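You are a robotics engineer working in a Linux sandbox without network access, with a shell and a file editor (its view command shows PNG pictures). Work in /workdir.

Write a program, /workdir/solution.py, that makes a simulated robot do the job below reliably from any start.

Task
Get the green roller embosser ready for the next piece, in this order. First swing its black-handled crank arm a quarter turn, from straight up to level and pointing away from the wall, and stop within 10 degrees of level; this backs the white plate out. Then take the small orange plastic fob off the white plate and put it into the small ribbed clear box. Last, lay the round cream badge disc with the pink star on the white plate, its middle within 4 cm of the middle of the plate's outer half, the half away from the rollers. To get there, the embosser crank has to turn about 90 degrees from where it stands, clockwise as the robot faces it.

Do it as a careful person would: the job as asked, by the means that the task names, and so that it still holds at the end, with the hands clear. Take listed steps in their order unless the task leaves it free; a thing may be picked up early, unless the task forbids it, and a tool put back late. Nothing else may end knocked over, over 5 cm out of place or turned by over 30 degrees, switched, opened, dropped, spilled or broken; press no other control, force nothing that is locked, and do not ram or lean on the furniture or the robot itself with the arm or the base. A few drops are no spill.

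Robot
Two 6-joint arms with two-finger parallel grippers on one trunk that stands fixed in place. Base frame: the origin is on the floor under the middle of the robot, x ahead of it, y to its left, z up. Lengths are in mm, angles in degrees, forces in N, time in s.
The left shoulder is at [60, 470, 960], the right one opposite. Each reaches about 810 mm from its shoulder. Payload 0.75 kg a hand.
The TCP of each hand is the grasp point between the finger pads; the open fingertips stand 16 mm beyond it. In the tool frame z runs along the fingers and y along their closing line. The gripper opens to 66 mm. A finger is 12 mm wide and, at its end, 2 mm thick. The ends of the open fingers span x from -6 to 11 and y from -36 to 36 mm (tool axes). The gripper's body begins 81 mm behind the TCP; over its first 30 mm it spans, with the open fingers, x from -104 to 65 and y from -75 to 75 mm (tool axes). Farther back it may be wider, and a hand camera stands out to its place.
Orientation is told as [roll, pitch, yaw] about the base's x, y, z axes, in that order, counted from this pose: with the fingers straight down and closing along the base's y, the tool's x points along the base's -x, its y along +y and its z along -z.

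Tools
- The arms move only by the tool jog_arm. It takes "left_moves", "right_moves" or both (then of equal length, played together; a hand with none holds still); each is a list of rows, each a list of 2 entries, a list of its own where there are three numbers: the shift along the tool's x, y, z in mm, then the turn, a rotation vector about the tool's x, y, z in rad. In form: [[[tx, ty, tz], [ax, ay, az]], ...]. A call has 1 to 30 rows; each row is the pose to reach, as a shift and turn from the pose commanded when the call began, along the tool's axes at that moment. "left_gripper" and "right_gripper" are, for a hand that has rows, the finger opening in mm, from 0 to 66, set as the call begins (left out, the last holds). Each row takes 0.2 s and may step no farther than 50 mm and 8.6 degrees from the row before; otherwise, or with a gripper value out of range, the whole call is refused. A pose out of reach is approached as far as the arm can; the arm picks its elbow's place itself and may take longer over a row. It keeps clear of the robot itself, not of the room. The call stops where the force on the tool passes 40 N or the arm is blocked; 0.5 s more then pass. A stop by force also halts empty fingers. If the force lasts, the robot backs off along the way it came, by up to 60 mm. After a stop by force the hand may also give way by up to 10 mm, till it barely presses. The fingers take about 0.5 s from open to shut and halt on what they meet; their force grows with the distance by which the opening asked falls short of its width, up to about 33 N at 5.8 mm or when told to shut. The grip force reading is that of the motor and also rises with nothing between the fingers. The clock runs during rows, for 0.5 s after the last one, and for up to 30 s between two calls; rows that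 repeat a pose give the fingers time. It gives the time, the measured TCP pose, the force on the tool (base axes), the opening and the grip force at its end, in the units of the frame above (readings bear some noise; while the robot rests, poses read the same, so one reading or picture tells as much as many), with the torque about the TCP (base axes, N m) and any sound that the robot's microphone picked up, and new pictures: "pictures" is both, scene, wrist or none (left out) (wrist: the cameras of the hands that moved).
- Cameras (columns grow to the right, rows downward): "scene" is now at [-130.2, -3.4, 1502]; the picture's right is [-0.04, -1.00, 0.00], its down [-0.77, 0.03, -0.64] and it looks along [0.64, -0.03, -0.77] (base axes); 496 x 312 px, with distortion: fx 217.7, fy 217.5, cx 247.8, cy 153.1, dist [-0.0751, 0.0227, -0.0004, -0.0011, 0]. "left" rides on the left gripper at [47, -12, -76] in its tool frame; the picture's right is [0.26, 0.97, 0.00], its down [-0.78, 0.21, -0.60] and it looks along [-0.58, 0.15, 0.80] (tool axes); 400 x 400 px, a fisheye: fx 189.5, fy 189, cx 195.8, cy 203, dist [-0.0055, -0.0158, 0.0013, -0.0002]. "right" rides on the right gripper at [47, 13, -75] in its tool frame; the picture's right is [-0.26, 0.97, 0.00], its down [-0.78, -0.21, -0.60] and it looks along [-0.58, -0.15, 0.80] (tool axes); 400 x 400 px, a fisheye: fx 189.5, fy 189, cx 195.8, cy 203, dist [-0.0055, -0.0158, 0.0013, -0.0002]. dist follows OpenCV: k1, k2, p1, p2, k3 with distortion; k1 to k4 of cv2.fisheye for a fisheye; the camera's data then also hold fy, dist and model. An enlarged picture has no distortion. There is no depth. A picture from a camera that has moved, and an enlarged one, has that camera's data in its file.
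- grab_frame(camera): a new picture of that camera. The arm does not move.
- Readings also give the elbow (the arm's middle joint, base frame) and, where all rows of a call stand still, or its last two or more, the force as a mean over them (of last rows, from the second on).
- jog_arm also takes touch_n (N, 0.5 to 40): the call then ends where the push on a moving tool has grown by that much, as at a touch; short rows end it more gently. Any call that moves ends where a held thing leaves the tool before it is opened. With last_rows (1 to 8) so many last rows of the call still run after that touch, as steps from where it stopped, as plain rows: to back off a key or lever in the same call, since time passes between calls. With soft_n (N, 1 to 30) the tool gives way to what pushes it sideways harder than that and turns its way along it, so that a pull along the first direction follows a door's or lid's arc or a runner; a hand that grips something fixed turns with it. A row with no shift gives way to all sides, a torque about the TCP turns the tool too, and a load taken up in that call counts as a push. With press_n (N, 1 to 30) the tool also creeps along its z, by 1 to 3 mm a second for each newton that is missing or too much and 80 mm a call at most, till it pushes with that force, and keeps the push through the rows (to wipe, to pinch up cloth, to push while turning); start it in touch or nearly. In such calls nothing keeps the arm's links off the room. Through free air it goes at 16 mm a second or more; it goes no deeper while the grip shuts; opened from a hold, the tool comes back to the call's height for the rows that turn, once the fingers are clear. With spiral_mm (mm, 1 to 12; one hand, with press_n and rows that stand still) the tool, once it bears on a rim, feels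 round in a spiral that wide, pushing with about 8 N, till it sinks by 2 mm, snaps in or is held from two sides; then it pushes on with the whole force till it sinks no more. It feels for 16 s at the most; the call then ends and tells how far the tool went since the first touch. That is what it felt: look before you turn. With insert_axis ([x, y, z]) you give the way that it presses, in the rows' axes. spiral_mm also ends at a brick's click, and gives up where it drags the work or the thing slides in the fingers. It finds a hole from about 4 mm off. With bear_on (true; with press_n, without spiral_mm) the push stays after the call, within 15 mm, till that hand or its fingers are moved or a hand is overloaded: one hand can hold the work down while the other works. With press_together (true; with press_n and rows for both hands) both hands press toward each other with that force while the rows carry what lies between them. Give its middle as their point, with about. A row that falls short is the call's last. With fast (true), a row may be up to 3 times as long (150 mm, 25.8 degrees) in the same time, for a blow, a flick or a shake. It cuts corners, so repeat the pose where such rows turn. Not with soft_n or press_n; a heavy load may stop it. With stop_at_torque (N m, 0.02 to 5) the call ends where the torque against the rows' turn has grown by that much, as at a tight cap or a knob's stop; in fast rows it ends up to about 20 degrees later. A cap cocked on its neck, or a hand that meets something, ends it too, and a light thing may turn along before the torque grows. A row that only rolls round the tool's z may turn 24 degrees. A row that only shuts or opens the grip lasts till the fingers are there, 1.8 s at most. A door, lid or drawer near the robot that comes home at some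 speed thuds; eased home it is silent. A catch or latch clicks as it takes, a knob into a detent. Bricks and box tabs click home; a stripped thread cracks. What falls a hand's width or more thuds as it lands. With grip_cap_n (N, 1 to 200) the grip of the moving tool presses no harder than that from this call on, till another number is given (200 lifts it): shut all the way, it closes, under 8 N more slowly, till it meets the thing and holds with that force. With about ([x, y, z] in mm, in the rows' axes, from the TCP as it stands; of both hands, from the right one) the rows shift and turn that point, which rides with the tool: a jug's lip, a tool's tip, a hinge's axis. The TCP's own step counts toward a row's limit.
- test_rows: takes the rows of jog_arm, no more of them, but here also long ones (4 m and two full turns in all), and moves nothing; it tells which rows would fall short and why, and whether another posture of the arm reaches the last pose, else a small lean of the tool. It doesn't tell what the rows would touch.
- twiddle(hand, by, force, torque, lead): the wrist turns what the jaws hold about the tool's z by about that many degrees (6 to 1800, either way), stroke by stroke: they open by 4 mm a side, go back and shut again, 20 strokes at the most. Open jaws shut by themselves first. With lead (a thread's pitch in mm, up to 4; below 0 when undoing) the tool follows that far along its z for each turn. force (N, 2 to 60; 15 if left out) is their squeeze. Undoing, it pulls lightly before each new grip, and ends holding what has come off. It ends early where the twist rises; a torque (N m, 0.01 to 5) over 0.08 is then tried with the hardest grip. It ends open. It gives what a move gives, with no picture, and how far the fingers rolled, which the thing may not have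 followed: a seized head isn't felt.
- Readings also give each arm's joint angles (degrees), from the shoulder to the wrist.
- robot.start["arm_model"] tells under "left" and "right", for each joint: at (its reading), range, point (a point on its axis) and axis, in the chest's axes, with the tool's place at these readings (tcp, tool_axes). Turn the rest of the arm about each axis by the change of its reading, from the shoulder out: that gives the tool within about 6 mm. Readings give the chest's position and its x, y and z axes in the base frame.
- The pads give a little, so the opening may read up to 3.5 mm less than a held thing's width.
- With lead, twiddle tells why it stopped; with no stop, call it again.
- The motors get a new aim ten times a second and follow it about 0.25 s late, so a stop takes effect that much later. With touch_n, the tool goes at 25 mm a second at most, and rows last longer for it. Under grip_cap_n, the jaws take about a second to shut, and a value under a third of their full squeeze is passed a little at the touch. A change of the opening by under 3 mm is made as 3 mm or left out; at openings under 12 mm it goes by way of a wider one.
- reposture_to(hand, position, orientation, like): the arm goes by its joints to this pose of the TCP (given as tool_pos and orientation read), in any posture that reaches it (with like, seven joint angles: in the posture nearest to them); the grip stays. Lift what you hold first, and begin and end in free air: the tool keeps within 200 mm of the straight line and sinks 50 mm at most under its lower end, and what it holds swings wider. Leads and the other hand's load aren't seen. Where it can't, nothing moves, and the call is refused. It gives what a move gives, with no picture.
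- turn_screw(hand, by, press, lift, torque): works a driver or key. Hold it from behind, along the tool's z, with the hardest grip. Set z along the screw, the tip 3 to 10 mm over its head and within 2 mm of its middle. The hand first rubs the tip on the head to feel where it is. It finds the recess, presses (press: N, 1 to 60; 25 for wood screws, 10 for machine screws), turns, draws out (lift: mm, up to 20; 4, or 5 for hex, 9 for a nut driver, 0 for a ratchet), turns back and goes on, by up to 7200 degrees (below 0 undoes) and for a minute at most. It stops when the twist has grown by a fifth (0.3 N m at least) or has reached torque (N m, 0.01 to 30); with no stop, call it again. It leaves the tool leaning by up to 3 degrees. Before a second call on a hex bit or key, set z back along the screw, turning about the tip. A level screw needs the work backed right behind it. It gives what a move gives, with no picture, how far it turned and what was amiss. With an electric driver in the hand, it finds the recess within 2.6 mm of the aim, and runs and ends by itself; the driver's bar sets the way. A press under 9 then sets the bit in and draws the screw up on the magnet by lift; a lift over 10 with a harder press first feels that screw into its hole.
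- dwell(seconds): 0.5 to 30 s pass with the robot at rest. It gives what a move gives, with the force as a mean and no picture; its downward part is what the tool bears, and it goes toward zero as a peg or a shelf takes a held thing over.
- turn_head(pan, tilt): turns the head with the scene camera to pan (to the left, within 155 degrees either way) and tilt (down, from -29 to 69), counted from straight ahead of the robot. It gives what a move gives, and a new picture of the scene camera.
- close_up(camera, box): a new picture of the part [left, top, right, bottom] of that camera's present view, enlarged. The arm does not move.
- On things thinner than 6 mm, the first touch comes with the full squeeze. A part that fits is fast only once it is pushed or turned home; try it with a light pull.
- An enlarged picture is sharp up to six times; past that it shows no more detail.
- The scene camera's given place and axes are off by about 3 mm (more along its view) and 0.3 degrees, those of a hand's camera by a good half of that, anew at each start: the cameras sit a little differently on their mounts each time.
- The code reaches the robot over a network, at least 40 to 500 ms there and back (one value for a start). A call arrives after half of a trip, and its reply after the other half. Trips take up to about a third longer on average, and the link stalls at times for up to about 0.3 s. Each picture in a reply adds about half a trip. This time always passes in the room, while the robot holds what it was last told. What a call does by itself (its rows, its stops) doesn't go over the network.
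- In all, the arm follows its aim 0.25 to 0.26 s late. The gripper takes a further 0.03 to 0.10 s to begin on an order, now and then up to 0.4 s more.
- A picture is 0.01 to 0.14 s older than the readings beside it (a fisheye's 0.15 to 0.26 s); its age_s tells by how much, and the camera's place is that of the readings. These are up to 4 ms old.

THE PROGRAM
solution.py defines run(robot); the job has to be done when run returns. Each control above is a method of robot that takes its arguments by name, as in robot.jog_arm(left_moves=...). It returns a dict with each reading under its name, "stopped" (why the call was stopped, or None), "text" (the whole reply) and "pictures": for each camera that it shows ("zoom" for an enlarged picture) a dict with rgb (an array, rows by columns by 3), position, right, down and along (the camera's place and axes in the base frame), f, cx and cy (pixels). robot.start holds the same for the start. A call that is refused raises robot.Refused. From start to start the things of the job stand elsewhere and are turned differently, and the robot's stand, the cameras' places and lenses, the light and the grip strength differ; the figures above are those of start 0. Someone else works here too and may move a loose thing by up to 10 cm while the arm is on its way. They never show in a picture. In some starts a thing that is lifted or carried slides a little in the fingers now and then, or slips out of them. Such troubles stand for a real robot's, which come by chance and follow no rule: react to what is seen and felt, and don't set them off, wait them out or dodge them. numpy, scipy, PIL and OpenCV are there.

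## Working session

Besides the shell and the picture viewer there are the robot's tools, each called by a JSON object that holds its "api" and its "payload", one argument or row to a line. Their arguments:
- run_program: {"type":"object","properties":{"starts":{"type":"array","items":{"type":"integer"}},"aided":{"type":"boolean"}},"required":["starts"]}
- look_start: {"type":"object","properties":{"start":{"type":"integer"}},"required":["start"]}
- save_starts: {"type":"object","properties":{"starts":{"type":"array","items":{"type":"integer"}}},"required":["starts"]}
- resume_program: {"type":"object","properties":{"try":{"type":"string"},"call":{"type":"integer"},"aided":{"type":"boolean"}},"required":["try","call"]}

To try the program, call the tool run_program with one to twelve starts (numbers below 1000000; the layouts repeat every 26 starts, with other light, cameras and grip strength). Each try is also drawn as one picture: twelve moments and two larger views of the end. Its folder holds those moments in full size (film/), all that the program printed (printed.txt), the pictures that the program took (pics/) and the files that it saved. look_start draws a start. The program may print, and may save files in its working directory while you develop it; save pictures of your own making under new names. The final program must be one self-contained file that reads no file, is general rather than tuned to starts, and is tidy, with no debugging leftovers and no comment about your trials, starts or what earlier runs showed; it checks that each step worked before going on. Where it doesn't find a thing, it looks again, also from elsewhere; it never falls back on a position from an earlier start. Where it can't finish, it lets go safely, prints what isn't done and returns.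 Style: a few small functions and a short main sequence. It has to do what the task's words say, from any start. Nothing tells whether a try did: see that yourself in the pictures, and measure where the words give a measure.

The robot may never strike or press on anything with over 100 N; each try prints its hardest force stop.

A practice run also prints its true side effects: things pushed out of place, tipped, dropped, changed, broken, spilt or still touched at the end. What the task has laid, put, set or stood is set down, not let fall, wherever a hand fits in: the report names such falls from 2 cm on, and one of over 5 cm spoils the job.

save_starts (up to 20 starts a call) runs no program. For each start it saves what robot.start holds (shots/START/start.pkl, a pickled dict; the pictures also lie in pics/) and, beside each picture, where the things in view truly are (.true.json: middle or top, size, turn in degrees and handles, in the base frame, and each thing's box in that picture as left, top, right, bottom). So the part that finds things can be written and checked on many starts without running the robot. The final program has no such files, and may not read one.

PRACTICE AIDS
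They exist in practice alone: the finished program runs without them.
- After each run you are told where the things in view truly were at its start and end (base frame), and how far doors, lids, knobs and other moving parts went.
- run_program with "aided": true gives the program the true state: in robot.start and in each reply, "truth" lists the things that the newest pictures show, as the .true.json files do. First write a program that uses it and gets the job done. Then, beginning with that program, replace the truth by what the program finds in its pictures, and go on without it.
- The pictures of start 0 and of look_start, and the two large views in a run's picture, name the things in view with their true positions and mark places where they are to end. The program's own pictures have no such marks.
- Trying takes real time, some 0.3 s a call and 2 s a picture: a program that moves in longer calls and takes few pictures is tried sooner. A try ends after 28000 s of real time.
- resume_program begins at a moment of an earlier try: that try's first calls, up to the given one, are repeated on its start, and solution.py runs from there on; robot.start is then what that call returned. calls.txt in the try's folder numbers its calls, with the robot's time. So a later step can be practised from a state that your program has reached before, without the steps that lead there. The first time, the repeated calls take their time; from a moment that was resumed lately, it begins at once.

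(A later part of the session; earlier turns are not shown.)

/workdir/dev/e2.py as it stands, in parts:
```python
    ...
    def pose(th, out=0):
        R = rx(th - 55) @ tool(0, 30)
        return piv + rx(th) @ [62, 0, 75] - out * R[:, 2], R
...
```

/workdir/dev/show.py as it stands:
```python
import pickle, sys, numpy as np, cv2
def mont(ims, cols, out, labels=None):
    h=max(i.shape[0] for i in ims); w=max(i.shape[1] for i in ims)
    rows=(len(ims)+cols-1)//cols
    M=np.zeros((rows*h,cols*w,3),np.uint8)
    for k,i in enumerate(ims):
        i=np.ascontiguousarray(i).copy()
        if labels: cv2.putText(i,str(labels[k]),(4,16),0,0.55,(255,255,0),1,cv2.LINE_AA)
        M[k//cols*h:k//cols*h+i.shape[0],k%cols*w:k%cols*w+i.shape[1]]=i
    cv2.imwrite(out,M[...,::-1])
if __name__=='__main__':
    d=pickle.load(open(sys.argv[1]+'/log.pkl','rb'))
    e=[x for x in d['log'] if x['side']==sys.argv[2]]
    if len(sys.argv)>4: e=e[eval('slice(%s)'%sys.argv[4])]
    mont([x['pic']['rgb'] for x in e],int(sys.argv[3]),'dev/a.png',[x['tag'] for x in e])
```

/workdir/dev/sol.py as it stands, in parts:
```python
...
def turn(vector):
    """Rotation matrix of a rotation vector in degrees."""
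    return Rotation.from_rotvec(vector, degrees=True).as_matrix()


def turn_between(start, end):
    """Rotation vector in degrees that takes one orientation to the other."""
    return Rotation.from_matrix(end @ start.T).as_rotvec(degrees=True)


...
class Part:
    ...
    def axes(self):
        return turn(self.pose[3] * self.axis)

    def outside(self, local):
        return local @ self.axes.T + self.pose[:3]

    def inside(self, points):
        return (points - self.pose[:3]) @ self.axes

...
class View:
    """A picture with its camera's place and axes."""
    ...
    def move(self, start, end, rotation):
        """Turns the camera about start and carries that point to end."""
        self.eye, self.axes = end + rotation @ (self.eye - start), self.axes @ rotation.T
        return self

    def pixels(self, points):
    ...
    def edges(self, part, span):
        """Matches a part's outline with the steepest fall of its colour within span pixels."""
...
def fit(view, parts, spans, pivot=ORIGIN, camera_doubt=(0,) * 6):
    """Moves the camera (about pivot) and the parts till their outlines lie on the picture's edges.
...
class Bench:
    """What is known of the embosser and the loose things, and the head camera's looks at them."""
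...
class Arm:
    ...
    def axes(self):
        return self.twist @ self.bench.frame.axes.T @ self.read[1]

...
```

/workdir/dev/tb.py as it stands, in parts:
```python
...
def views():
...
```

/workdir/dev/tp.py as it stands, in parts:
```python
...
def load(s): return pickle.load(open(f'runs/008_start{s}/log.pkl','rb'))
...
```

```bash
cd /workdir; cut -c1-190 runs/013_start8/log.txt | sed -n '3,135p' | sed 's/ rot\[[^]]*\]//; s/ g[0-9.]* / /'
```

```text
#6 SURVEY frame[424.  244.6 799.9   0.3] crank -1.1 plate -54.8 fob[  -0.3 -104.3   31.    -0.1]0.99 box[  71.4 -274.1    0.     1.2]0.85 badge[ -89.6 -269.7    0.    -0.7]0.94 
OVERVIEW
  #7 t14 l tip[ -42.2 -117.7  247.9] lag[-2.2  2.3 -2.1] w66.0 f[-12.4  14.1  -8.9] s530
TAKE_HANDLE
  #9 t17 l tip[123.3  36.3 242.5] lag[  1.3  -2.1 -10.2] w66.0 f[14.6 -3.5  3. ] s463
  #10 LOOK crank handle[ 90.    0.  125.   -2.9] sc0.62 tip[122.8  38.2 238.2] shift[13.2 -2.  -4.9] twist[ 5.3 -3.6 -3.3]
  #11 t19 l tip[133.6  26.3 234.3] lag[-1.9  1.6 -2.6] w66.0 f[-13.7   3.9  -2.1] s463
  #12 LOOK crank handle[ 90.    0.  125.   -3.8] sc0.65 tip[133.6  25.4 234.6] shift[13.2 -2.8 -4.6] twist[ 5.2 -3.5 -3.2]
  #13 t21 l tip[146.3  11.2 210.2] lag[-2.1  1.  -1.8] w66.0 f[-15.    4.1  -1.2] s467
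  #14 LOOK crank handle[ 90.   0. 125.  -3.] sc0.69 tip[146.4  10.3 210.7] shift[13.2 -3.7 -4.2] twist[ 5.1 -3.5 -3.2]
  #15 t23 l tip[155.9  -0.1 192.7] lag[-2.1  1.7 -2.3] w66.0 f[-15.6   4.5  -0.8] s471
  #16 t24 l tip[156.1  -1.9 193. ] lag[-1.8  0.6 -2.5] w66.0 f[-9.6  3.5  0. ] s471
  #17 t26 l tip[156.8  -1.7 193.2] lag[-1.1  0.7 -2.3] w18.7 f[-12.2   3.7  -0.4] s472 TRUE crank 1.4
SWING_HANDLE
   TEXT t: 29.4 | left_tool_pos: [556.2, 201.0, 974.7] | left_orientation: [1.4, -18.5, 2.7] | left_ft_force: [21.0, -16.5, 7.5] | left_torque: [0.52, 0.21, 0.14] | left_width: 18.7 | left_g
!! send the left arm was stopped: stopped in row 12 (left hand): the force on the tool passed its limit at 40 N (the readings are from after the stop); the commanded pose is now the measured
!! swing_handle the left arm was stopped: stopped in row 12 (left hand): the force on the tool passed its limit at 40 N (the readings are from after the stop); the commanded pose is now the 
  #19 t31 l tip[148.5 -44.5 154.2] lag[ 0.8  3.  -0.4] w65.5 f[11.5 -6.8  1.3] s550 TRUE crank 45.4 pre[   0. -119.   35.]y-90t0
  #20 t33 l tip[137.6 -42.  244.7] lag[-1.5  5.   4.5] w65.5 f[-16.3  11.  -11.2] s580
  #21 t37 l tip[-144.3  138.9  347.7] lag[-1.   2.9  2.6] w65.5 f[12.2 -2.9  8.6] s464
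  #22 t38 l tip[-137.   137.8  346.2] lag[-6.9  5.4  5.2] w65.5 f[-5.4  3.  -4.4] s464
#23 SURVEY frame[424.  244.6 799.9   0.3] crank 44.6 plate -68.7 fob[  -0.3 -118.2   31.    -0.3]0.99 box[  71.4 -274.1    0.     1.3]0.87 badge[ -89.6 -269.7    0.    -0.8]0.94 
TAKE_HANDLE
  #24 t48 l tip[121.7 -12.3 245.6] lag[-0.3  3.4 14.5] w65.5 f[ 3.4 -1.9  7.5] s464
  #25 LOOK crank handle[ 90.    0.  125.   40.2] sc0.90 tip[115.3 -13.3 241. ] shift[ 6.9 -4.7 -8.8] twist[ 4.1 -2.6 -3. ]
  #26 t50 l tip[134.1 -26.7 202.7] lag[-3.1  6.4  8.2] w65.5 f[-15.1   6.2  -2.6] s471
  #27 LOOK crank handle[ 90.    0.  125.   39.2] sc0.91 tip[133.9 -28.3 203.5] shift[ 6.7 -6.3 -8. ] twist[ 3.9 -2.5 -3. ]
  #28 t52 l tip[145.4 -41.4 194.1] lag[-4.1  5.8  9.5] w65.5 f[-15.6   6.5  -2.2] s480
  #29 LOOK crank handle[ 90.    0.  125.   39.9] sc0.92 tip[146.1 -42.1 194.6] shift[ 7.4 -7.1 -7.5] twist[ 3.9 -2.6 -3.2]
  #30 t54 l tip[157.8 -54.1 175.5] lag[-2.1  4.4  9.2] w65.5 f[-14.    5.   -0.5] s485
  #31 t55 l tip[157.9 -54.3 175.6] lag[-0.   2.9  8.9] w65.5 f[ 4.8 -2.3  4.4] s485
  #32 t57 l tip[158.  -52.4 173.3] lag[0.1 4.8 6.6] w21.6 f[-2.3  2.1  1.9] s484 TRUE crank 45.8
SWING_HANDLE
   TEXT t: 61.0 | left_tool_pos: [562.8, 178.9, 943.2] | left_orientation: [7.9, -20.6, 0.2] | left_ft_force: [-14.4, 11.5, -0.3] | left_mean force: [-32.68, 20.18, -3.32] | left_torque: [-0
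!! send the left arm was stopped: stopped in row 14 (left hand): the force on the tool passed its limit at 40 N (the readings are from after the stop); the commanded pose is now the measured
!! swing_handle the left arm was stopped: stopped in row 14 (left hand): the force on the tool passed its limit at 40 N (the readings are from after the stop); the commanded pose is now the 
  #34 t62 l tip[149.2 -71.1 120.2] lag[0.3 0.2 0.2] w65.5 f[ 5.8 -4.4  3.4] s562 TRUE crank 79.7 pre[   0. -129.   35.]y-90t0
  #35 t64 l tip[140.5 -73.5 210.5] lag[1.3 2.  4.8] w65.5 f[-24.2  18.8 -10.9] s587
  #36 t69 l tip[-143.1  137.6  344.2] lag[ 0.3  1.5 -1. ] w65.5 f[11.6 -4.9  8.7] s467
  #37 t70 l tip[-139.5  131.6  339.9] lag[-3.6  2.5  2.3] w65.5 f[ 5.1 -1.1  8.1] s464
#38 SURVEY frame[424.  244.6 799.9   0.3] crank 78.7 plate -79.3 fob[  -0.4 -128.7   31.    -0.1]0.99 box[  71.5 -273.9    0.     0.7]0.86 badge[ -89.7 -269.6    0.    -0.9]0.94 
TAKE_HANDLE
  #39 t80 l tip[120.4 -69.8 211.1] lag[-1.6  2.3  7.1] w65.5 f[-17.4  12.5  -4.7] s545
  #40 LOOK crank handle[ 90.    0.  125.   87.4] sc0.92 tip[121.1 -68.1 212.1] shift[ 8.  -5.3 -6.5] twist[ 4.8 -3.  -3.1]
  #41 t82 l tip[137.6 -77.9 165.7] lag[-0.8 -1.4 11.8] w65.5 f[ 1.9 -3.3  6.2] s539
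  #42 LOOK crank handle[ 90.    0.  125.   83.8] sc0.84 tip[137.  -79.4 166. ] shift[ 7.4 -6.9 -6.2] twist[ 4.9 -3.  -3.4]
  #43 t84 l tip[146.3 -72.  140.6] lag[-1.   0.9  7.5] w65.5 f[-8.6  4.9  0.4] s539
  #44 LOOK crank handle[ 90.    0.  125.   83.5] sc0.90 tip[145.8 -73.1 141. ] shift[ 7.  -8.  -5.8] twist[ 5.  -2.9 -3.6]
  #45 t86 l tip[155.1 -78.1 126.8] lag[-1.6 -2.5  9. ] w65.5 f[-14.3   8.6  -0.7] s540
  #46 t87 l tip[157.6 -74.1 126. ] lag[ 0.2 -1.9  9.6] w65.5 f[ 1.8 -2.3  5.4] s540
  #47 t89 l tip[157.7 -73.6 125.6] lag[ 0.3 -1.4  9.2] w21.6 f[-4.5  2.8  3. ] s540 TRUE crank 79.9
SWING_HANDLE
  #48 t92 l tip[156.7 -73.7 119.9] lag[-1.1 -0.5  2.6] w21.6 f[-20.6  14.   -7.5] s550 TRUE crank 83.1 pre[   0. -130.   35.]y-90t0
  #50 t94 l tip[157.8 -72.9 119.9] lag[-0.  0. -0.] w66.0 f[ 5.7 -4.9  2.2] s550 TRUE crank 83.2
  #51 t96 l tip[148.9 -74.4 193.8] lag[  1.5   0.4 -11.8] w66.0 f[-7.6  4.4 -9.6] s574
  #52 LOOK crank handle[ 90.    0.  125.   86.3] sc0.91 tip[149.3 -73.6 199.4] shift[ 8.5 -6.5 -0.1] twist[ 5.7 -2.1 -2.7]
  #53 t101 l tip[-144.1  137.6  345.8] lag[-0.7  1.5  0.7] w66.0 f[ 5.  -1.7  2.2] s459
  #54 t102 l tip[-140.   130.4  348.1] lag[-5.1  0.7  3.2] w66.0 f[ -8.6   4.7 -11.4] s464
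#55 SURVEY frame[424.  244.6 799.9   0.3] crank 82.2 plate -80.3 fob[  -0.2 -129.7   31.     0.4]0.99 box[  71.4 -273.8    0.     0.9]0.86 badge[ -89.6 -269.6    0.    -0.1]0.94 
PICK
  #56 t112 l tip[  -0.6 -124.9  106.8] lag[-0.4  4.8  5.3] w66.0 f[-13.3  12.2  -0.9] s497
  #57 LOOK fob[   0.4 -130.4   31.     0.6] sc0.99 tip[   0.6 -121.8  102.4] shift[ 9.7 -3.4 -4.5] twist[ 5.  -2.9 -5.2]
  #58 t114 l tip[   2.5 -132.9   69.1] lag[1.7 2.3 8. ] w66.0 f[-7.7  7.1  2.4] s498
  #59 LOOK fob[   0.3 -130.7   31.     0.4] sc0.94 tip[   1.7 -133.5   68.8] shift[ 8.9 -4.  -4.8] twist[ 5.1 -2.9 -5.5]
  #60 t116 l tip[   2.4 -135.3   49.1] lag[ 3.8 -2.3  9.5] w66.0 f[ 1.2 -2.1  6.5] s495
  #61 LOOK fob[  -0.2 -130.9   31.     0.4] sc0.88 tip[   1.4 -135.6   48.8] shift[ 7.9 -4.4 -5.1] twist[ 5.2 -3.1 -5.7]
  #62 t117 l tip[  -1.6 -130.4   41.1] lag[ 2.3 -1.8  3.1] w66.0 f[ 6.6 -7.4  3. ] s491
  #63 LOOK fob[  -0.5 -131.1   31.     0. ] sc0.83 tip[  -2.3 -130.4   40.4] shift[ 7.2 -4.4 -5.7] twist[ 5.2 -3.2 -5.8]
  #64 t119 l tip[  -2.6 -128.6   42.3] lag[ 0.1  0.7 -2.1] w66.0 f[-9.4  7.2 -3. ] s492
  #65 LOOK fob[  -0.7 -131.    31.     0.3] sc0.87 tip[  -2.8 -128.4   42.4] shift[ 7.  -4.2 -5.7] twist[ 5.1 -3.3 -5.8]
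  #66 t121 l tip[  -0.1 -131.1   49. ] lag[ 0.7  0.7 -0.6] w66.0 f[-10.2   9.5  -3.7] s496
  #67 LOOK fob[  -0.6 -130.7   31.     0.3] sc0.87 tip[   0.1 -131.    49.2] shift[ 7.2 -4.2 -5.4] twist[ 5.1 -3.4 -5.7]
  HOMED fob cost 17.9 lean 5 heading -90 tip[  -0.6 -130.7   31.5]
LAND
  #68 t123 l tip[   2.6 -132.7   47. ] lag[ 4.  -1.4 10.1] w66.0 f[ 2.1 -2.4  6.2] s495
  #69 LOOK fob[  -0.7 -130.8   31.     0.2] sc0.83 tip[   2.4 -132.8   47. ] shift[ 7.  -4.2 -5.4] twist[ 5.1 -3.5 -5.7]
RELEASE
  #70 t125 l tip[   1.9 -132.5   46.3] lag[ 3.5 -1.1  9.4] w66.0 f[ 1.7 -1.8  5. ] s495
  #71 t127 l tip[   0.4 -128.5  104.4] lag[ -1.5   4.1 -14.9] w66.0 f[-0.5  1.4 -8.8] s513
!! pick the fingers are not round the fob
  #72 t132 l tip[-143.3  135.7  339.5] lag[ 0.  -0.4 -5.6] w66.0 f[ 2.  -2.5 -8.9] s464
  #73 t133 l tip[-140.3  132.4  338.7] lag[-3.9  0.6 -1. ] w66.0 f[-0.6  0.5 -2. ] s463
#74 SURVEY frame[424.  244.6 799.9   0.3] crank 82.4 plate -80.3 fob[  -0.3 -129.7   31.     0.7]0.99 box[  71.5 -274.1    0.     0.9]0.86 badge[ -89.7 -269.7    0.    -0.7]0.94 
PICK
  #75 t142 l tip[   1.1 -127.6  107.1] lag[1.3 2.2 5.6] w66.0 f[-11.6  11.2   0.4] s507
  #76 LOOK fob[   0.  -130.3   31.     0.2] sc0.99 tip[   3.1 -126.7  108. ] shift[ 9.1 -3.4 -4.5] twist[ 5.1 -3.3 -5.1]
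  #77 t144 l tip[   3.7 -132.3   70.9] lag[ 5.   0.3 10. ] w66.0 f[ 3.1 -2.   5.1] s498
  #78 LOOK fob[   0.  -130.6   31.     0.3] sc0.94 tip[   2.7 -132.7   70.6] shift[ 8.1 -3.8 -4.8] twist[ 5.2 -3.2 -5.4]
  #79 t146 l tip[  -0.1 -131.5   47.1] lag[ 4.9 -0.6  9.6] w66.0 f[ 3.8 -2.2  5.3] s494
  #80 LOOK fob[  -0.4 -130.9   31.     0.3] sc0.85 tip[  -0.7 -132.2   46.6] shift[ 7.5 -4.6 -5.4] twist[ 5.2 -3.3 -5.7]
  HOMED fob cost 19.0 lean 5 heading -89 tip[  -0.4 -130.9   31.5]
LAND
  #81 t148 l tip[  -0.8 -132.1   36.4] lag[ 4.5 -1.8  9.6] w66.0 f[ 3.7 -3.5  6.5] s492
  #82 t149 l tip[  -1.2 -131.    33.9] lag[ 3.8 -1.9  9.1] w66.0 f[ 2.8 -2.7  6.5] s491
  #83 LOOK fob[  -0.7 -131.2   31.     0.2] sc0.83 tip[  -1.7 -131.5   33.7] shift[ 7.  -5.  -5.5] twist[ 5.2 -3.3 -5.7]
  #84 t153 l tip[  -0.7 -130.6   32.3] lag[ 4.8 -1.   7.7] w29.1 f[ 0.4 -1.   5.2] s490 TRUE crank 83.3 pre[   0. -130.   36.]y-90t0
GLIDE
  #85 t155 l tip[  -7.  -126.    53.4] lag[ -1.5   3.6 -14.7] w29.1 f[-1.1  0.9 -9.5] s497 TRUE pre[  -5. -126.   57.]y-90t3
  #86 t156 l tip[  -1.9 -131.1   75.6] lag[ -2.8   3.1 -15. ] w29.1 f[-0.5  1.3 -9.3] s509 TRUE pre[   0. -131.   79.]y-89t3
  #87 t158 l tip[  12.1 -154.1   89.3] lag[-2.1  3.5 -1.4] w29.1 f[-8.1  8.6 -2.9] s515 TRUE pre[  13. -154.   91.]y-89t4
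  #88 t159 l tip[  26.9 -180.7   82.1] lag[1.4 1.3 4.8] w29.1 f[-17.8  14.3  -2.6] s531 TRUE pre[  27. -181.   83.]y-89t7
  #89 t160 l tip[  36.4 -201.4   76.4] lag[2.3 2.2 5.4] w29.1 f[-18.3  15.9  -1.8] s543 TRUE pre[  36. -202.   76.]y-88t10
  #90 t162 l tip[  48.  -226.1   76.3] lag[2.9 2.3 5.9] w29.1 f[-13.6  12.2  -1.4] s558 TRUE pre[  47. -227.   75.]y-88t13
  #91 t163 l tip[  60.6 -249.7   76.1] lag[4.1 2.8 6.2] w29.1 f[-22.5  19.7  -3.3] s572 TRUE pre[  59. -251.   73.]y-88t17
  #92 t165 l tip[  71.2 -273.9   74.6] lag[3.8 2.9 5. ] w29.1 f[-25.8  22.3  -2.7] s587 TRUE pre[  70. -275.   71.]y-87t20
  #93 LOOK box[  70.3 -270.6    0.   -15.7] sc0.32 tip[  70.1 -275.    75.5] shift[ 5.9 -6.1 -4.6] twist[ 5.2 -3.2 -5.4]
  #94 t168 l tip[  70.8 -275.9   40.5] lag[ 4.3 -2.3 11. ] w29.1 f[ 4.4 -2.4  5.8] s581 TRUE pre[  69. -275.   35.]y-88t20
  #95 LOOK box[  83.4 -282.6    0.     0.8] sc0.15 tip[  70.2 -274.7   41.1] shift[ 5.3 -4.9 -3.9] twist[ 5.3 -3.2 -5.2]
GLIDE
  #96 t171 l tip[  66.2 -270.7   46.8] lag[  0.2   1.6 -14.2] w29.1 f[-0.3 -0.2 -4.5] s583 TRUE pre[  65. -271.   41.]y-87t19
  #97 t173 l tip[  71.9 -276.    92.2] lag[1.9 0.4 6. ] w29.1 f[-18.6  17.8  -2.3] s593 TRUE pre[  72. -277.   86.]y-87t20
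  #98 t174 l tip[  76.8 -278.4   64.6] lag[ 1.9  0.6 -1.3] w29.1 f[ 14.6 -13.4   2.5] s588 TRUE pre[  76. -279.   58.]y-88t22
  #99 t175 l tip[  83.2 -281.    65.2] lag[ 1.7  2.2 -8.1] w29.1 f[ 2.5 -2.5 -1.8] s587 TRUE pre[  81. -282.   58.]y-88t25
  #100 LOOK box[  62.8 -282.1    0.    -1.1] sc0.35 tip[  81.9 -282.1   65.1] shift[ 4. -6. -4.] twist[ 5.2 -3.1 -5. ]
GLIDE
  #101 t177 l tip[  79.9 -281.    65.1] lag[ -0.4   3.3 -14.9] w29.1 f[-9.5  7.6 -6.6] s587 TRUE pre[  80. -281.   58.]y-88t24
  #102 t178 l tip[  83.  -283.6   85.3] lag[ 0.7  1.8 -1.6] w29.1 f[-21.2  17.5  -3.6] s590 TRUE pre[  83. -284.   78.]y-88t25
  #103 t180 l tip[  64.9 -284.    76. ] lag[ 2.9 -0.   2.5] w29.1 f[ 4.3 -3.3  1.4] s590 TRUE pre[  66. -283.   70.]y-90t20
  #104 LOOK box[  63.7 -272.4    0.    -1.1] sc0.38 tip[  63.5 -284.    75.8] shift[ 2.6 -6.  -4.3] twist[ 5.3 -3.  -4.6]
  #105 t183 l tip[  61.3 -270.7   20.8] lag[  0.5   1.7 -11.3] w29.1 f[ 23.3 -21.   -0.7] s579 TRUE pre[  62. -270.   15.]y-91t19 rib[  66. -273.   25.]y-87t0
  #106 LOOK box[  53.6 -308.9    0.    24. ] sc0.30 tip[  61.3 -270.8   20.6] shift[ 2.6 -6.1 -4.4] twist[ 5.3 -3.  -4.6]
GLIDE
  #107 t186 l tip[  60.4 -269.2   56.6] lag[ -0.4   3.2 -24.6] w29.1 f[ 5.1 -3.9 -7.7] s585 TRUE pre[  63. -269.   51.]y-90t18 rib[  65. -272.   25.]y-87t0
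  #108 t188 l tip[  61.7 -270.9   76.1] lag[ -0.    3.1 -18.5] w29.1 f[-3.6  3.3 -7.7] s589 TRUE pre[  65. -270.   70.]y-90t19
  #109 t189 l tip[  59.9 -281.    67.3] lag[  0.5   2.4 -21.2] w29.1 f[ 28.9 -26.3  -0.7] s585 TRUE pre[  63. -281.   62.]y-84t19
  #110 t190 l tip[  56.8 -289.3   69.2] lag[ -0.1   3.  -22. ] w29.1 f[-4.5  4.6 -7.9] s581 TRUE pre[  60. -290.   65.]y-78t20
  #111 t191 l tip[  55.1 -297.6   72.5] lag[ -0.5   4.8 -19.5] w29.1 f[-3.9  4.5 -5.8] s581 TRUE pre[  58. -298.   69.]y-72t20
  #112 t193 l tip[  54.9 -311.2   87.5] lag[ 0.8  2.5 -2. ] w29.1 f[-8.2 10.3 -1.7] s584 TRUE pre[  58. -312.   85.]y-66t22
  #113 LOOK box[  64.  -269.8    0.     1.4] sc0.51 tip[  54.8 -311.6   86.8] shift[ 2.6 -6.5 -5.1] twist[ 5.2 -2.9 -4.6]
GLIDE
  #114 t195 l tip[  56.7 -298.6   60.6] lag[ -0.3   1.5 -12.1] w29.1 f[ 19.9 -20.5   0.7] s579 TRUE pre[  59. -299.   58.]y-73t21
  #115 t197 l tip[  60.  -283.1   59.8] lag[ -1.3   2.2 -22.9] w29.1 f[ 5.2 -4.9 -6.9] s579 TRUE pre[  62. -283.   56.]y-81t20
  #116 t198 l tip[  65.1 -270.9   70.9] lag[ -0.2   1.1 -22.7] w29.1 f[ 7.6 -8.6 -6.6] s581 TRUE pre[  67. -270.   66.]y-88t20
```

```bash
cd /workdir; awk '/^PICK/{p=1} p' runs/013_start0/log.txt | cut -c1-200 | sed -n '49,72p' | sed 's/ rot\[[^]]*\]//'; for s in 5 6; do awk '/HOMED box/{p=1} p' runs/013_start$s/log.txt | cut -c1-200 | head -8| sed 's/ rot\[[^]]*\]//'; done; python3 - <<'E'
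import pickle
s=pickle.load(open('shots/0/start.pkl','rb'))
for j in s['arm_model']['left']['joints'] if 'joints' in s['arm_model']['left'] else [s['arm_model']['left']]: print(j)
print({k:v for k,v in s['arm_model']['left'].items() if k!='joints'})
E
```

```text
  #90 LOOK box[  65.  -277.1    0.     2.6] sc0.44 tip[  67.6 -272.7   86.9] shift[6.4 1.6 2.7] twist[-1.8  2.2  1.1]
  #91 t133 l tip[  67.9 -276.    33.4] lag[1.9 1.2 4.5] w29.2 f[ 4.2 -5.   5.9] g15.5 s583 TRUE pre[  68. -276.   38.]y-86t10
  #92 LOOK box[  65.1 -270.5    0.     3.9] sc0.28 tip[  67.6 -276.5   34.2] shift[6.2 1.1 3.6] twist[-1.9  2.2  1.2]
  #93 t135 l tip[  62.4 -270.    14. ] lag[ -0.8   1.7 -10.1] w29.2 f[ 13.2 -15.6   1.2] g14.9 s577 TRUE pre[  63. -270.   18.]y-86t9
  #94 LOOK box[  61.8 -266.6    0.    -4.2] sc0.31 tip[  62.3 -270.2   14. ] shift[6.1 1.  3.6] twist[-2.   2.2  1.2]
  #95 t138 l tip[  58.3 -264.7   11.8] lag[ -4.3   3.6 -26.8] w29.2 f[ 10.9 -13.7  -7.1] g15.7 s576 TRUE pre[  59. -265.   16.]y-86t8
  #96 LOOK box[  54.2 -255.3    0.   -20.3] sc0.20 tip[  58.2 -264.7   11.5] shift[6.  0.9 3.3] twist[-2.   2.2  1.2]
GLIDE
  #97 t141 l tip[  58.3 -265.    62.2] lag[ -4.2   3.3 -29.9] w29.2 f[ 4.3 -5.5 -7.5] g15.6 s585 TRUE pre[  58. -265.   67.]y-87t7
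  #98 t142 l tip[  58.3 -265.1   65.9] lag[ -4.1   2.9 -29.3] w29.2 f[  6.9 -10.1  -6.2] g15.1 s586 TRUE pre[  58. -265.   70.]y-87t7
  #99 t144 l tip[  59.2 -263.5   69.3] lag[ -2.7   3.1 -25.3] w29.2 f[ 23.3 -28.1   0.1] g15.7 s581 TRUE pre[  59. -263.   74.]y-80t7
  #100 t145 l tip[  57.8 -262.6   65.6] lag[ -2.2   3.1 -25. ] w29.2 f[ 17.6 -22.7  -1.5] g15.3 s578 TRUE pre[  57. -262.   70.]y-71t6
  #101 t146 l tip[  57.6 -261.6   65.3] lag[ -1.6   3.1 -25.1] w29.2 f[ 23.1 -28.7   0.6] g15.2 s576 TRUE pre[  57. -261.   69.]y-65t6
  #102 t147 l tip[  56.4 -260.5   65.7] lag[ -1.6   3.1 -24.7] w29.2 f[ 23.2 -28.   -0.1] g15.6 s573 TRUE pre[  56. -260.   67.]y-57t5
  #103 t148 l tip[  56.  -259.7   68.4] lag[ -1.7   2.9 -21.6] w29.2 f[-5.1  6.6 -7.7] g16.0 s574 TRUE pre[  55. -259.   69.]y-50t4
  #104 t150 l tip[  57.  -259.2   69. ] lag[ -0.3   2.2 -17.8] w29.2 f[ 11.2 -14.4  -0.4] g15.2 s574 TRUE pre[  56. -259.   70.]y-43t5
  #105 t151 l tip[  54.6 -256.9   67.9] lag[ -0.8   2.7 -15.2] w29.2 f[ 0.9  0.7 -3.6] g15.4 s574 TRUE pre[  53. -257.   68.]y-35t4
  #106 t152 l tip[  54.7 -257.4   76. ] lag[-0.7  1.6 -4.5] w29.2 f[-14.8  21.9  -4.1] g15.9 s576 TRUE pre[  53. -257.   76.]y-28t4
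  #107 t153 l tip[  53.9 -255.4   69.2] lag[-1.   1.6 -0.6] w29.2 f[-17.6  27.7  -2.6] g15.3 s581 TRUE pre[  52. -255.   69.]y-21t3
  #108 LOOK box[  65.2 -274.     0.    -0.4] sc0.40 tip[  52.6 -255.2   69.3] shift[4.6 1.1 3.4] twist[-1.9  2.5  1. ]
GLIDE
  #109 t156 l tip[  53.9 -259.2   62.2] lag[-1.1 -0.4 -3.9] w29.2 f[  8.4 -11.7   4.5] g15.2 s579 TRUE pre[  54. -259.   62.]y-28t4
  #110 t157 l tip[  55.  -257.8   57.1] lag[ -1.5   1.2 -12.3] w29.2 f[ 13.2 -18.7   2.7] g15.5 s577 TRUE pre[  55. -258.   57.]y-36t3
  #111 t158 l tip[  55.9 -260.1   53.6] lag[ -2.3   2.5 -24.2] w29.2 f[ 19.8 -28.4  -1.1] g15.5 s576 TRUE pre[  56. -260.   54.]y-44t4
  HOMED box cost 0.8 lean 0 heading -90 tip[  68.8 -278.9    3. ]
LOWER_INTO_BOX
  #68 t109 l tip[  69.8 -278.9   12.1] lag[2.7 1.3 3.2] w29.2 f[ 4.7 -4.8  5.8] g13.9 s554 TRUE pre[  70. -278.   12.]y-90t3
  #69 t111 l tip[  69.6 -279.7    8.7] lag[3.6 0.5 4.9] w29.2 f[ 6.9 -5.5  7.5] g13.9 s553 TRUE pre[  70. -279.    9.]y-90t2
  #70 t112 l tip[  69.7 -279.5    8. ] lag[ 4.5 -0.1  6.2] w29.2 f[ 10.6 -10.4  11.3] g14.3 s553 TRUE pre[  70. -279.    8.]y-90t0
  #71 t113 l tip[  69.7 -279.6    7.9] lag[ 5.4 -0.7  8.1] w29.2 f[ 13.1 -13.4  13.6] g14.0 s552
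RELEASE
  #72 t116 l tip[  69.8 -279.8    8. ] lag[ 5.5 -0.9  8.2] w36.2 f[-1.5  2.9 -1. ] g0.1 s552 TRUE pre[  69. -279.    8.]y-90t0
  HOMED box cost 4.8 lean 0 heading 91 tip[  67.6 -276.     3. ]
LOWER_INTO_BOX
  #75 t115 r tip[  71.4 -274.9   14.1] lag[ 4.4 -2.   3.9] w29.2 f[5.8 4.2 9.4] g14.8 s545 TRUE pre[  73. -275.   15.]y-89t17
  #76 t117 r tip[  71.1 -276.6    6.6] lag[ 7.8 -2.7  3.5] w29.4 f[14.3 11.2 10.9] g14.9 s541 TRUE pre[  72. -277.    8.]y-89t0
  #77 t118 r tip[  70.9 -276.6    6.7] lag[11.1 -3.3  5.6] w29.2 f[11.4  7.7 11. ] g14.3 s540 TRUE pre[  72. -277.    9.]y-89t0
RELEASE
  #78 t120 r tip[  71.6 -276.3    7.6] lag[11.8 -3.1  6.5] w35.7 f[7.7 7.2 1.7] g0.0 s540 TRUE pre[  72. -277.    8.]y-89t0 rib[  70. -275.   25.]y-89t0
  #79 t123 r tip[  67.9 -280.3   53.7] lag[ -3.7  -4.  -26.8] w36.3 f[-0.6  0.9 -8.3] g0.1 s552 TRUE pre[  64. -279.    8.]y-89t0 rib[  63. -277.   25.]y-90t0
{'at': [36.68, -0.97, 0.0, 57.38, 0.0, 124.07, 36.61], 'range': [[-175.0, 175.0], [-104.0, 70.0], [0.0, 0.0], [2.0, 178.0], [-175.0, 175.0], [-105.0, 126.0], [-175.0, 175.0]], 'point': [[60.0, 470.0, -48.0], [60.0, 470.0, 0.0], [60.0, 470.0, 0.0], [103.7, 437.5, 301.0], [237.3, 337.9, 411.6], [304.1, 288.2, 466.9], [303.4, 288.7, 362.2]], 'axis': [[0.0, 0.0, -1.0], [0.5973, 0.802, 0.0], [0.0, 0.0, 0.0], [0.5973, 0.802, 0.0], [-0.6681, 0.4976, -0.5533], [0.5973, 0.802, -0.0001], [0.0067, -0.0049, 1.0]], 'slides': [False, False, False, False, False, False, False], 'tcp': [302.9, 289.2, 267.2], 'tool_axes': [[-1.0, 0.0005, 0.0059], [0.0005, 1.0, 0.0049], [-0.0059, 0.0049, -1.0]]}
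{'at': [36.68, -0.97, 0.0, 57.38, 0.0, 124.07, 36.61], 'range': [[-175.0, 175.0], [-104.0, 70.0], [0.0, 0.0], [2.0, 178.0], [-175.0, 175.0], [-105.0, 126.0], [-175.0, 175.0]], 'point': [[60.0, 470.0, -48.0], [60.0, 470.0, 0.0], [60.0, 470.0, 0.0], [103.7, 437.5, 301.0], [237.3, 337.9, 411.6], [304.1, 288.2, 466.9], [303.4, 288.7, 362.2]], 'axis': [[0.0, 0.0, -1.0], [0.5973, 0.802, 0.0], [0.0, 0.0, 0.0], [0.5973, 0.802, 0.0], [-0.6681, 0.4976, -0.5533], [0.5973, 0.802, -0.0001], [0.0067, -0.0049, 1.0]], 'slides': [False, False, False, False, False, False, False], 'tcp': [302.9, 289.2, 267.2], 'tool_axes': [[-1.0, 0.0005, 0.0059], [0.0005, 1.0, 0.0049], [-0.0059, 0.0049, -1.0]]}
```

```bash
cd /workdir; python3 - <<'E'
import cv2,numpy as np,glob,sys
sys.path.insert(0,'dev')
from show import mont
ims=[];lab=[]
for run,ks in (('013_start0',(60,66,68)),('013_start8',(86,92,94)),('013_start6',(58,66,68))):
    for k in ks:
        f=sorted(glob.glob(f'runs/{run}/pics/*_scene.png'))
        f=[x for x in f if int(x.split('/')[-1].split('_')[0])<=k][-1]
        im=cv2.imread(f)[...,::-1][70:230,150:370]
        ims.append(cv2.resize(im,None,fx=2.4,fy=2.4,interpolation=cv2.INTER_CUBIC)); lab.append(run+' '+f.split('/')[-1])
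mont(ims,3,'dev/a.png',lab)
E
```

```text
(no output)
```

View /workdir/dev/a.png

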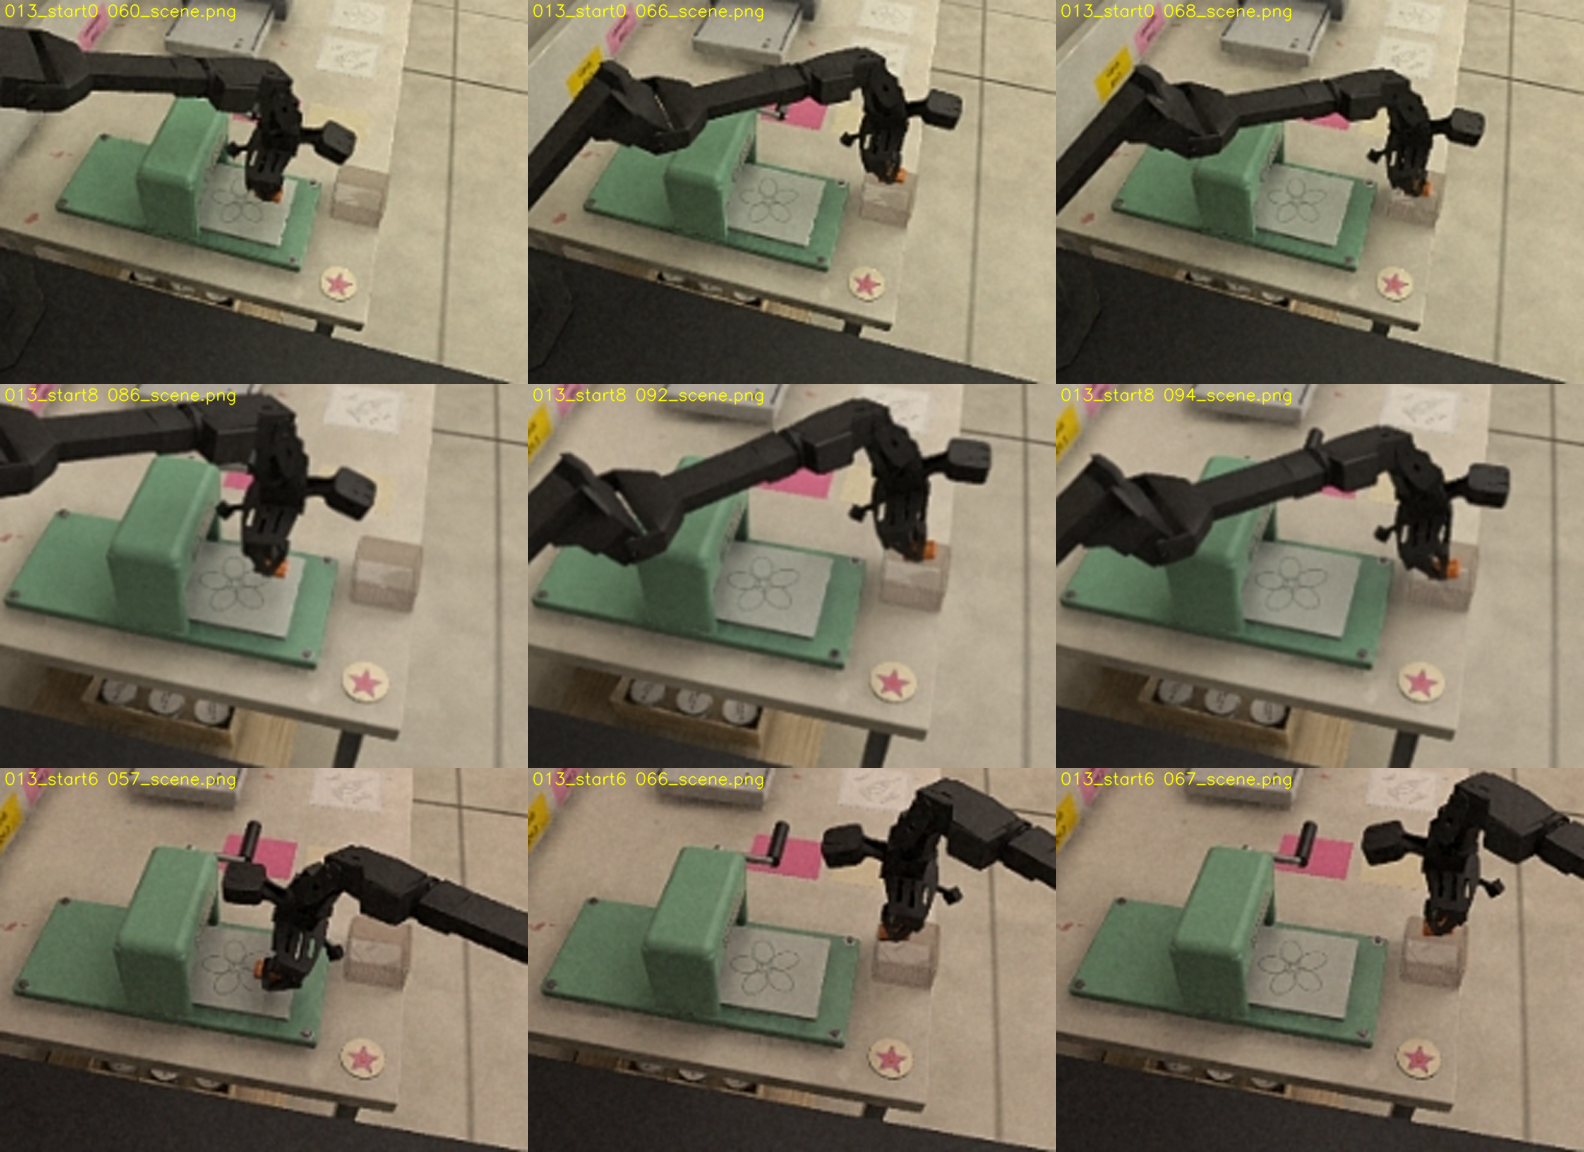

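```bash
cd /workdir; cat > dev/meas.py <<'E'
"""re-fit logged wrist views loosely -> dev/meas.pkl"""
import sys,pickle,numpy as np,copy
sys.path.insert(0,'dev'); import sol_v1 as S
np.set_printoptions(precision=1,suppress=True,linewidth=200)
out={}
for run in sys.argv[1:]:
    P=pickle.load(open(run+'/views.pkl','rb')); res=[]
    for p in P:
        pre=p['pre']
        if not pre: continue
        b=S.Bench(None); b.frame.pose=pre['frame']
        for k,q in p['poses'].items(): getattr(b,k).pose=q.copy()
        tr=p['truth']; crank=180-[t for t in tr if t['name']=='embosser crank'][0]['now'] if any(t['name']=='embosser crank' for t in tr) else None
        mount=np.median([x for x in [q for q in P if q['pre'] and q['pre']['side']==pre['side']][-1]['pre']['mount']],axis=0)
        v=S.View(p['pic'],0.3); v.move(pre['read'][0],S.ORIGIN,pre['read'][1].T); v.eye=v.eye+mount
        shift,twist=p['post']; rt=b.frame.inside(pre['read'][0]); ra=b.frame.axes.T@pre['read'][1]
        v.move(S.ORIGIN,rt+shift,twist@ra)
        parts={S.BASE:S.FIXED,S.HOUSING:S.FIXED}
        if crank is not None:
            b.handle.pose[3]=crank; b.plate.pose[1]=-55-0.3056*crank; parts[b.plate]=S.FIXED
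            if 'crank' in p['tag']: parts[b.handle]=S.FIXED
        tag=p['tag'].split()[1]
        o=np.array([t for t in P[0]['truth'] if t['name']=='embosser crank'][0]['pivot'])-[90,0,125]
        if tag in('fob','badge'):
            t=[t for t in tr if t['name'][:3]==('pre' if tag=='fob' else 'pri')]
            if t: th=getattr(b,tag); th.pose[:2]=(np.array(t[0]['centre'])-o)[:2]; parts[th]=(0.4,0.4,0,5)
        for it in range(2):
            s,t,sh=S.fit(v,parts,(12,8,4,2,2) if it==0 else (4,2,2),rt+shift,np.repeat([3,1],3)*3); shift=shift+s; twist=t@twist
        # information
        m={q:v.edges(q,2) for q in parts}; e0,a0=v.eye,v.axes
        def r(x):
            v.eye,v.axes=e0,a0; v.move(rt+shift,rt+shift+x[:3],S.turn(x[3:]))
            return np.concatenate([np.sum((v.pixels(q.outside(m[q][0]))-m[q][1])*m[q][2],1) for q in parts])
        r0=r(np.zeros(6)); J=np.array([(r(0.01*e)-r0)/0.01 for e in np.eye(6)]).T; ok=np.abs(r0)<1.5
        L=J[ok].T@J[ok]; e=np.r_[shift,S.turn_between(np.eye(3),twist)]
        res.append(dict(tag=p['tag'],side=pre['side'],read=pre['read'],frame=pre['frame'],q=pre['q'],e=e,L=L,held=pre['held'],n=ok.sum(),rms=r0[ok].std()))
        print(run[-7:],p['tag'][:9].ljust(9),pre['side'][0],rt+shift,e,'sd',np.sqrt(np.diag(np.linalg.inv(L+1e-4*np.eye(6)))),ok.sum(),round(r0[ok].std(),2),'d',e[:3]-p['post'][0])
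    out[run]=res
pickle.dump(out,open('dev/meas.pkl','wb'))
E
python3 dev/meas.py runs/013_start{0,5,6,8} > dev/meas.txt; grep start5 dev/meas.txt | cut -c9-; grep start8 dev/meas.txt | head -34 | cut -c9-
```

```text
numpy/_core/fromnumeric.py:3860: RuntimeWarning: Mean of empty slice.
  return _methods._mean(a, axis=axis, dtype=dtype,
numpy/_core/_methods.py:144: RuntimeWarning: invalid value encountered in scalar divide
  ret = ret.dtype.type(ret / rcount)
Traceback (most recent call last):
  File "/workdir/dev/meas.py", line 28, in <module>
    s,t,sh=S.fit(v,parts,(12,8,4,2,2) if it==0 else (4,2,2),rt+shift,np.repeat([3,1],3)*3); shift=shift+s; twist=t@twist
           ~~~~~^^^^^^^^^^^^^^^^^^^^^^^^^^^^^^^^^^^^^^^^^^^^^^^^^^^^^^^^^^^^^^^^^^^^^^^^^^
  File "/workdir/dev/sol_v1.py", line 263, in fit
    matches = {part: view.edges(part, span) for part in parts}
                     ~~~~~~~~~~^^^^^^^^^^^^
  File "/workdir/dev/sol_v1.py", line 217, in edges
    local, outward = part.outline(self.eye)
                     ~~~~~~~~~~~~^^^^^^^^^^
  File "/workdir/dev/sol_v1.py", line 132, in outline
    across = np.linalg.svd(ahead[None])[2][1:]
             ~~~~~~~~~~~~~^^^^^^^^^^^^^
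numpy.linalg.LinAlgError: SVD did not converge
```

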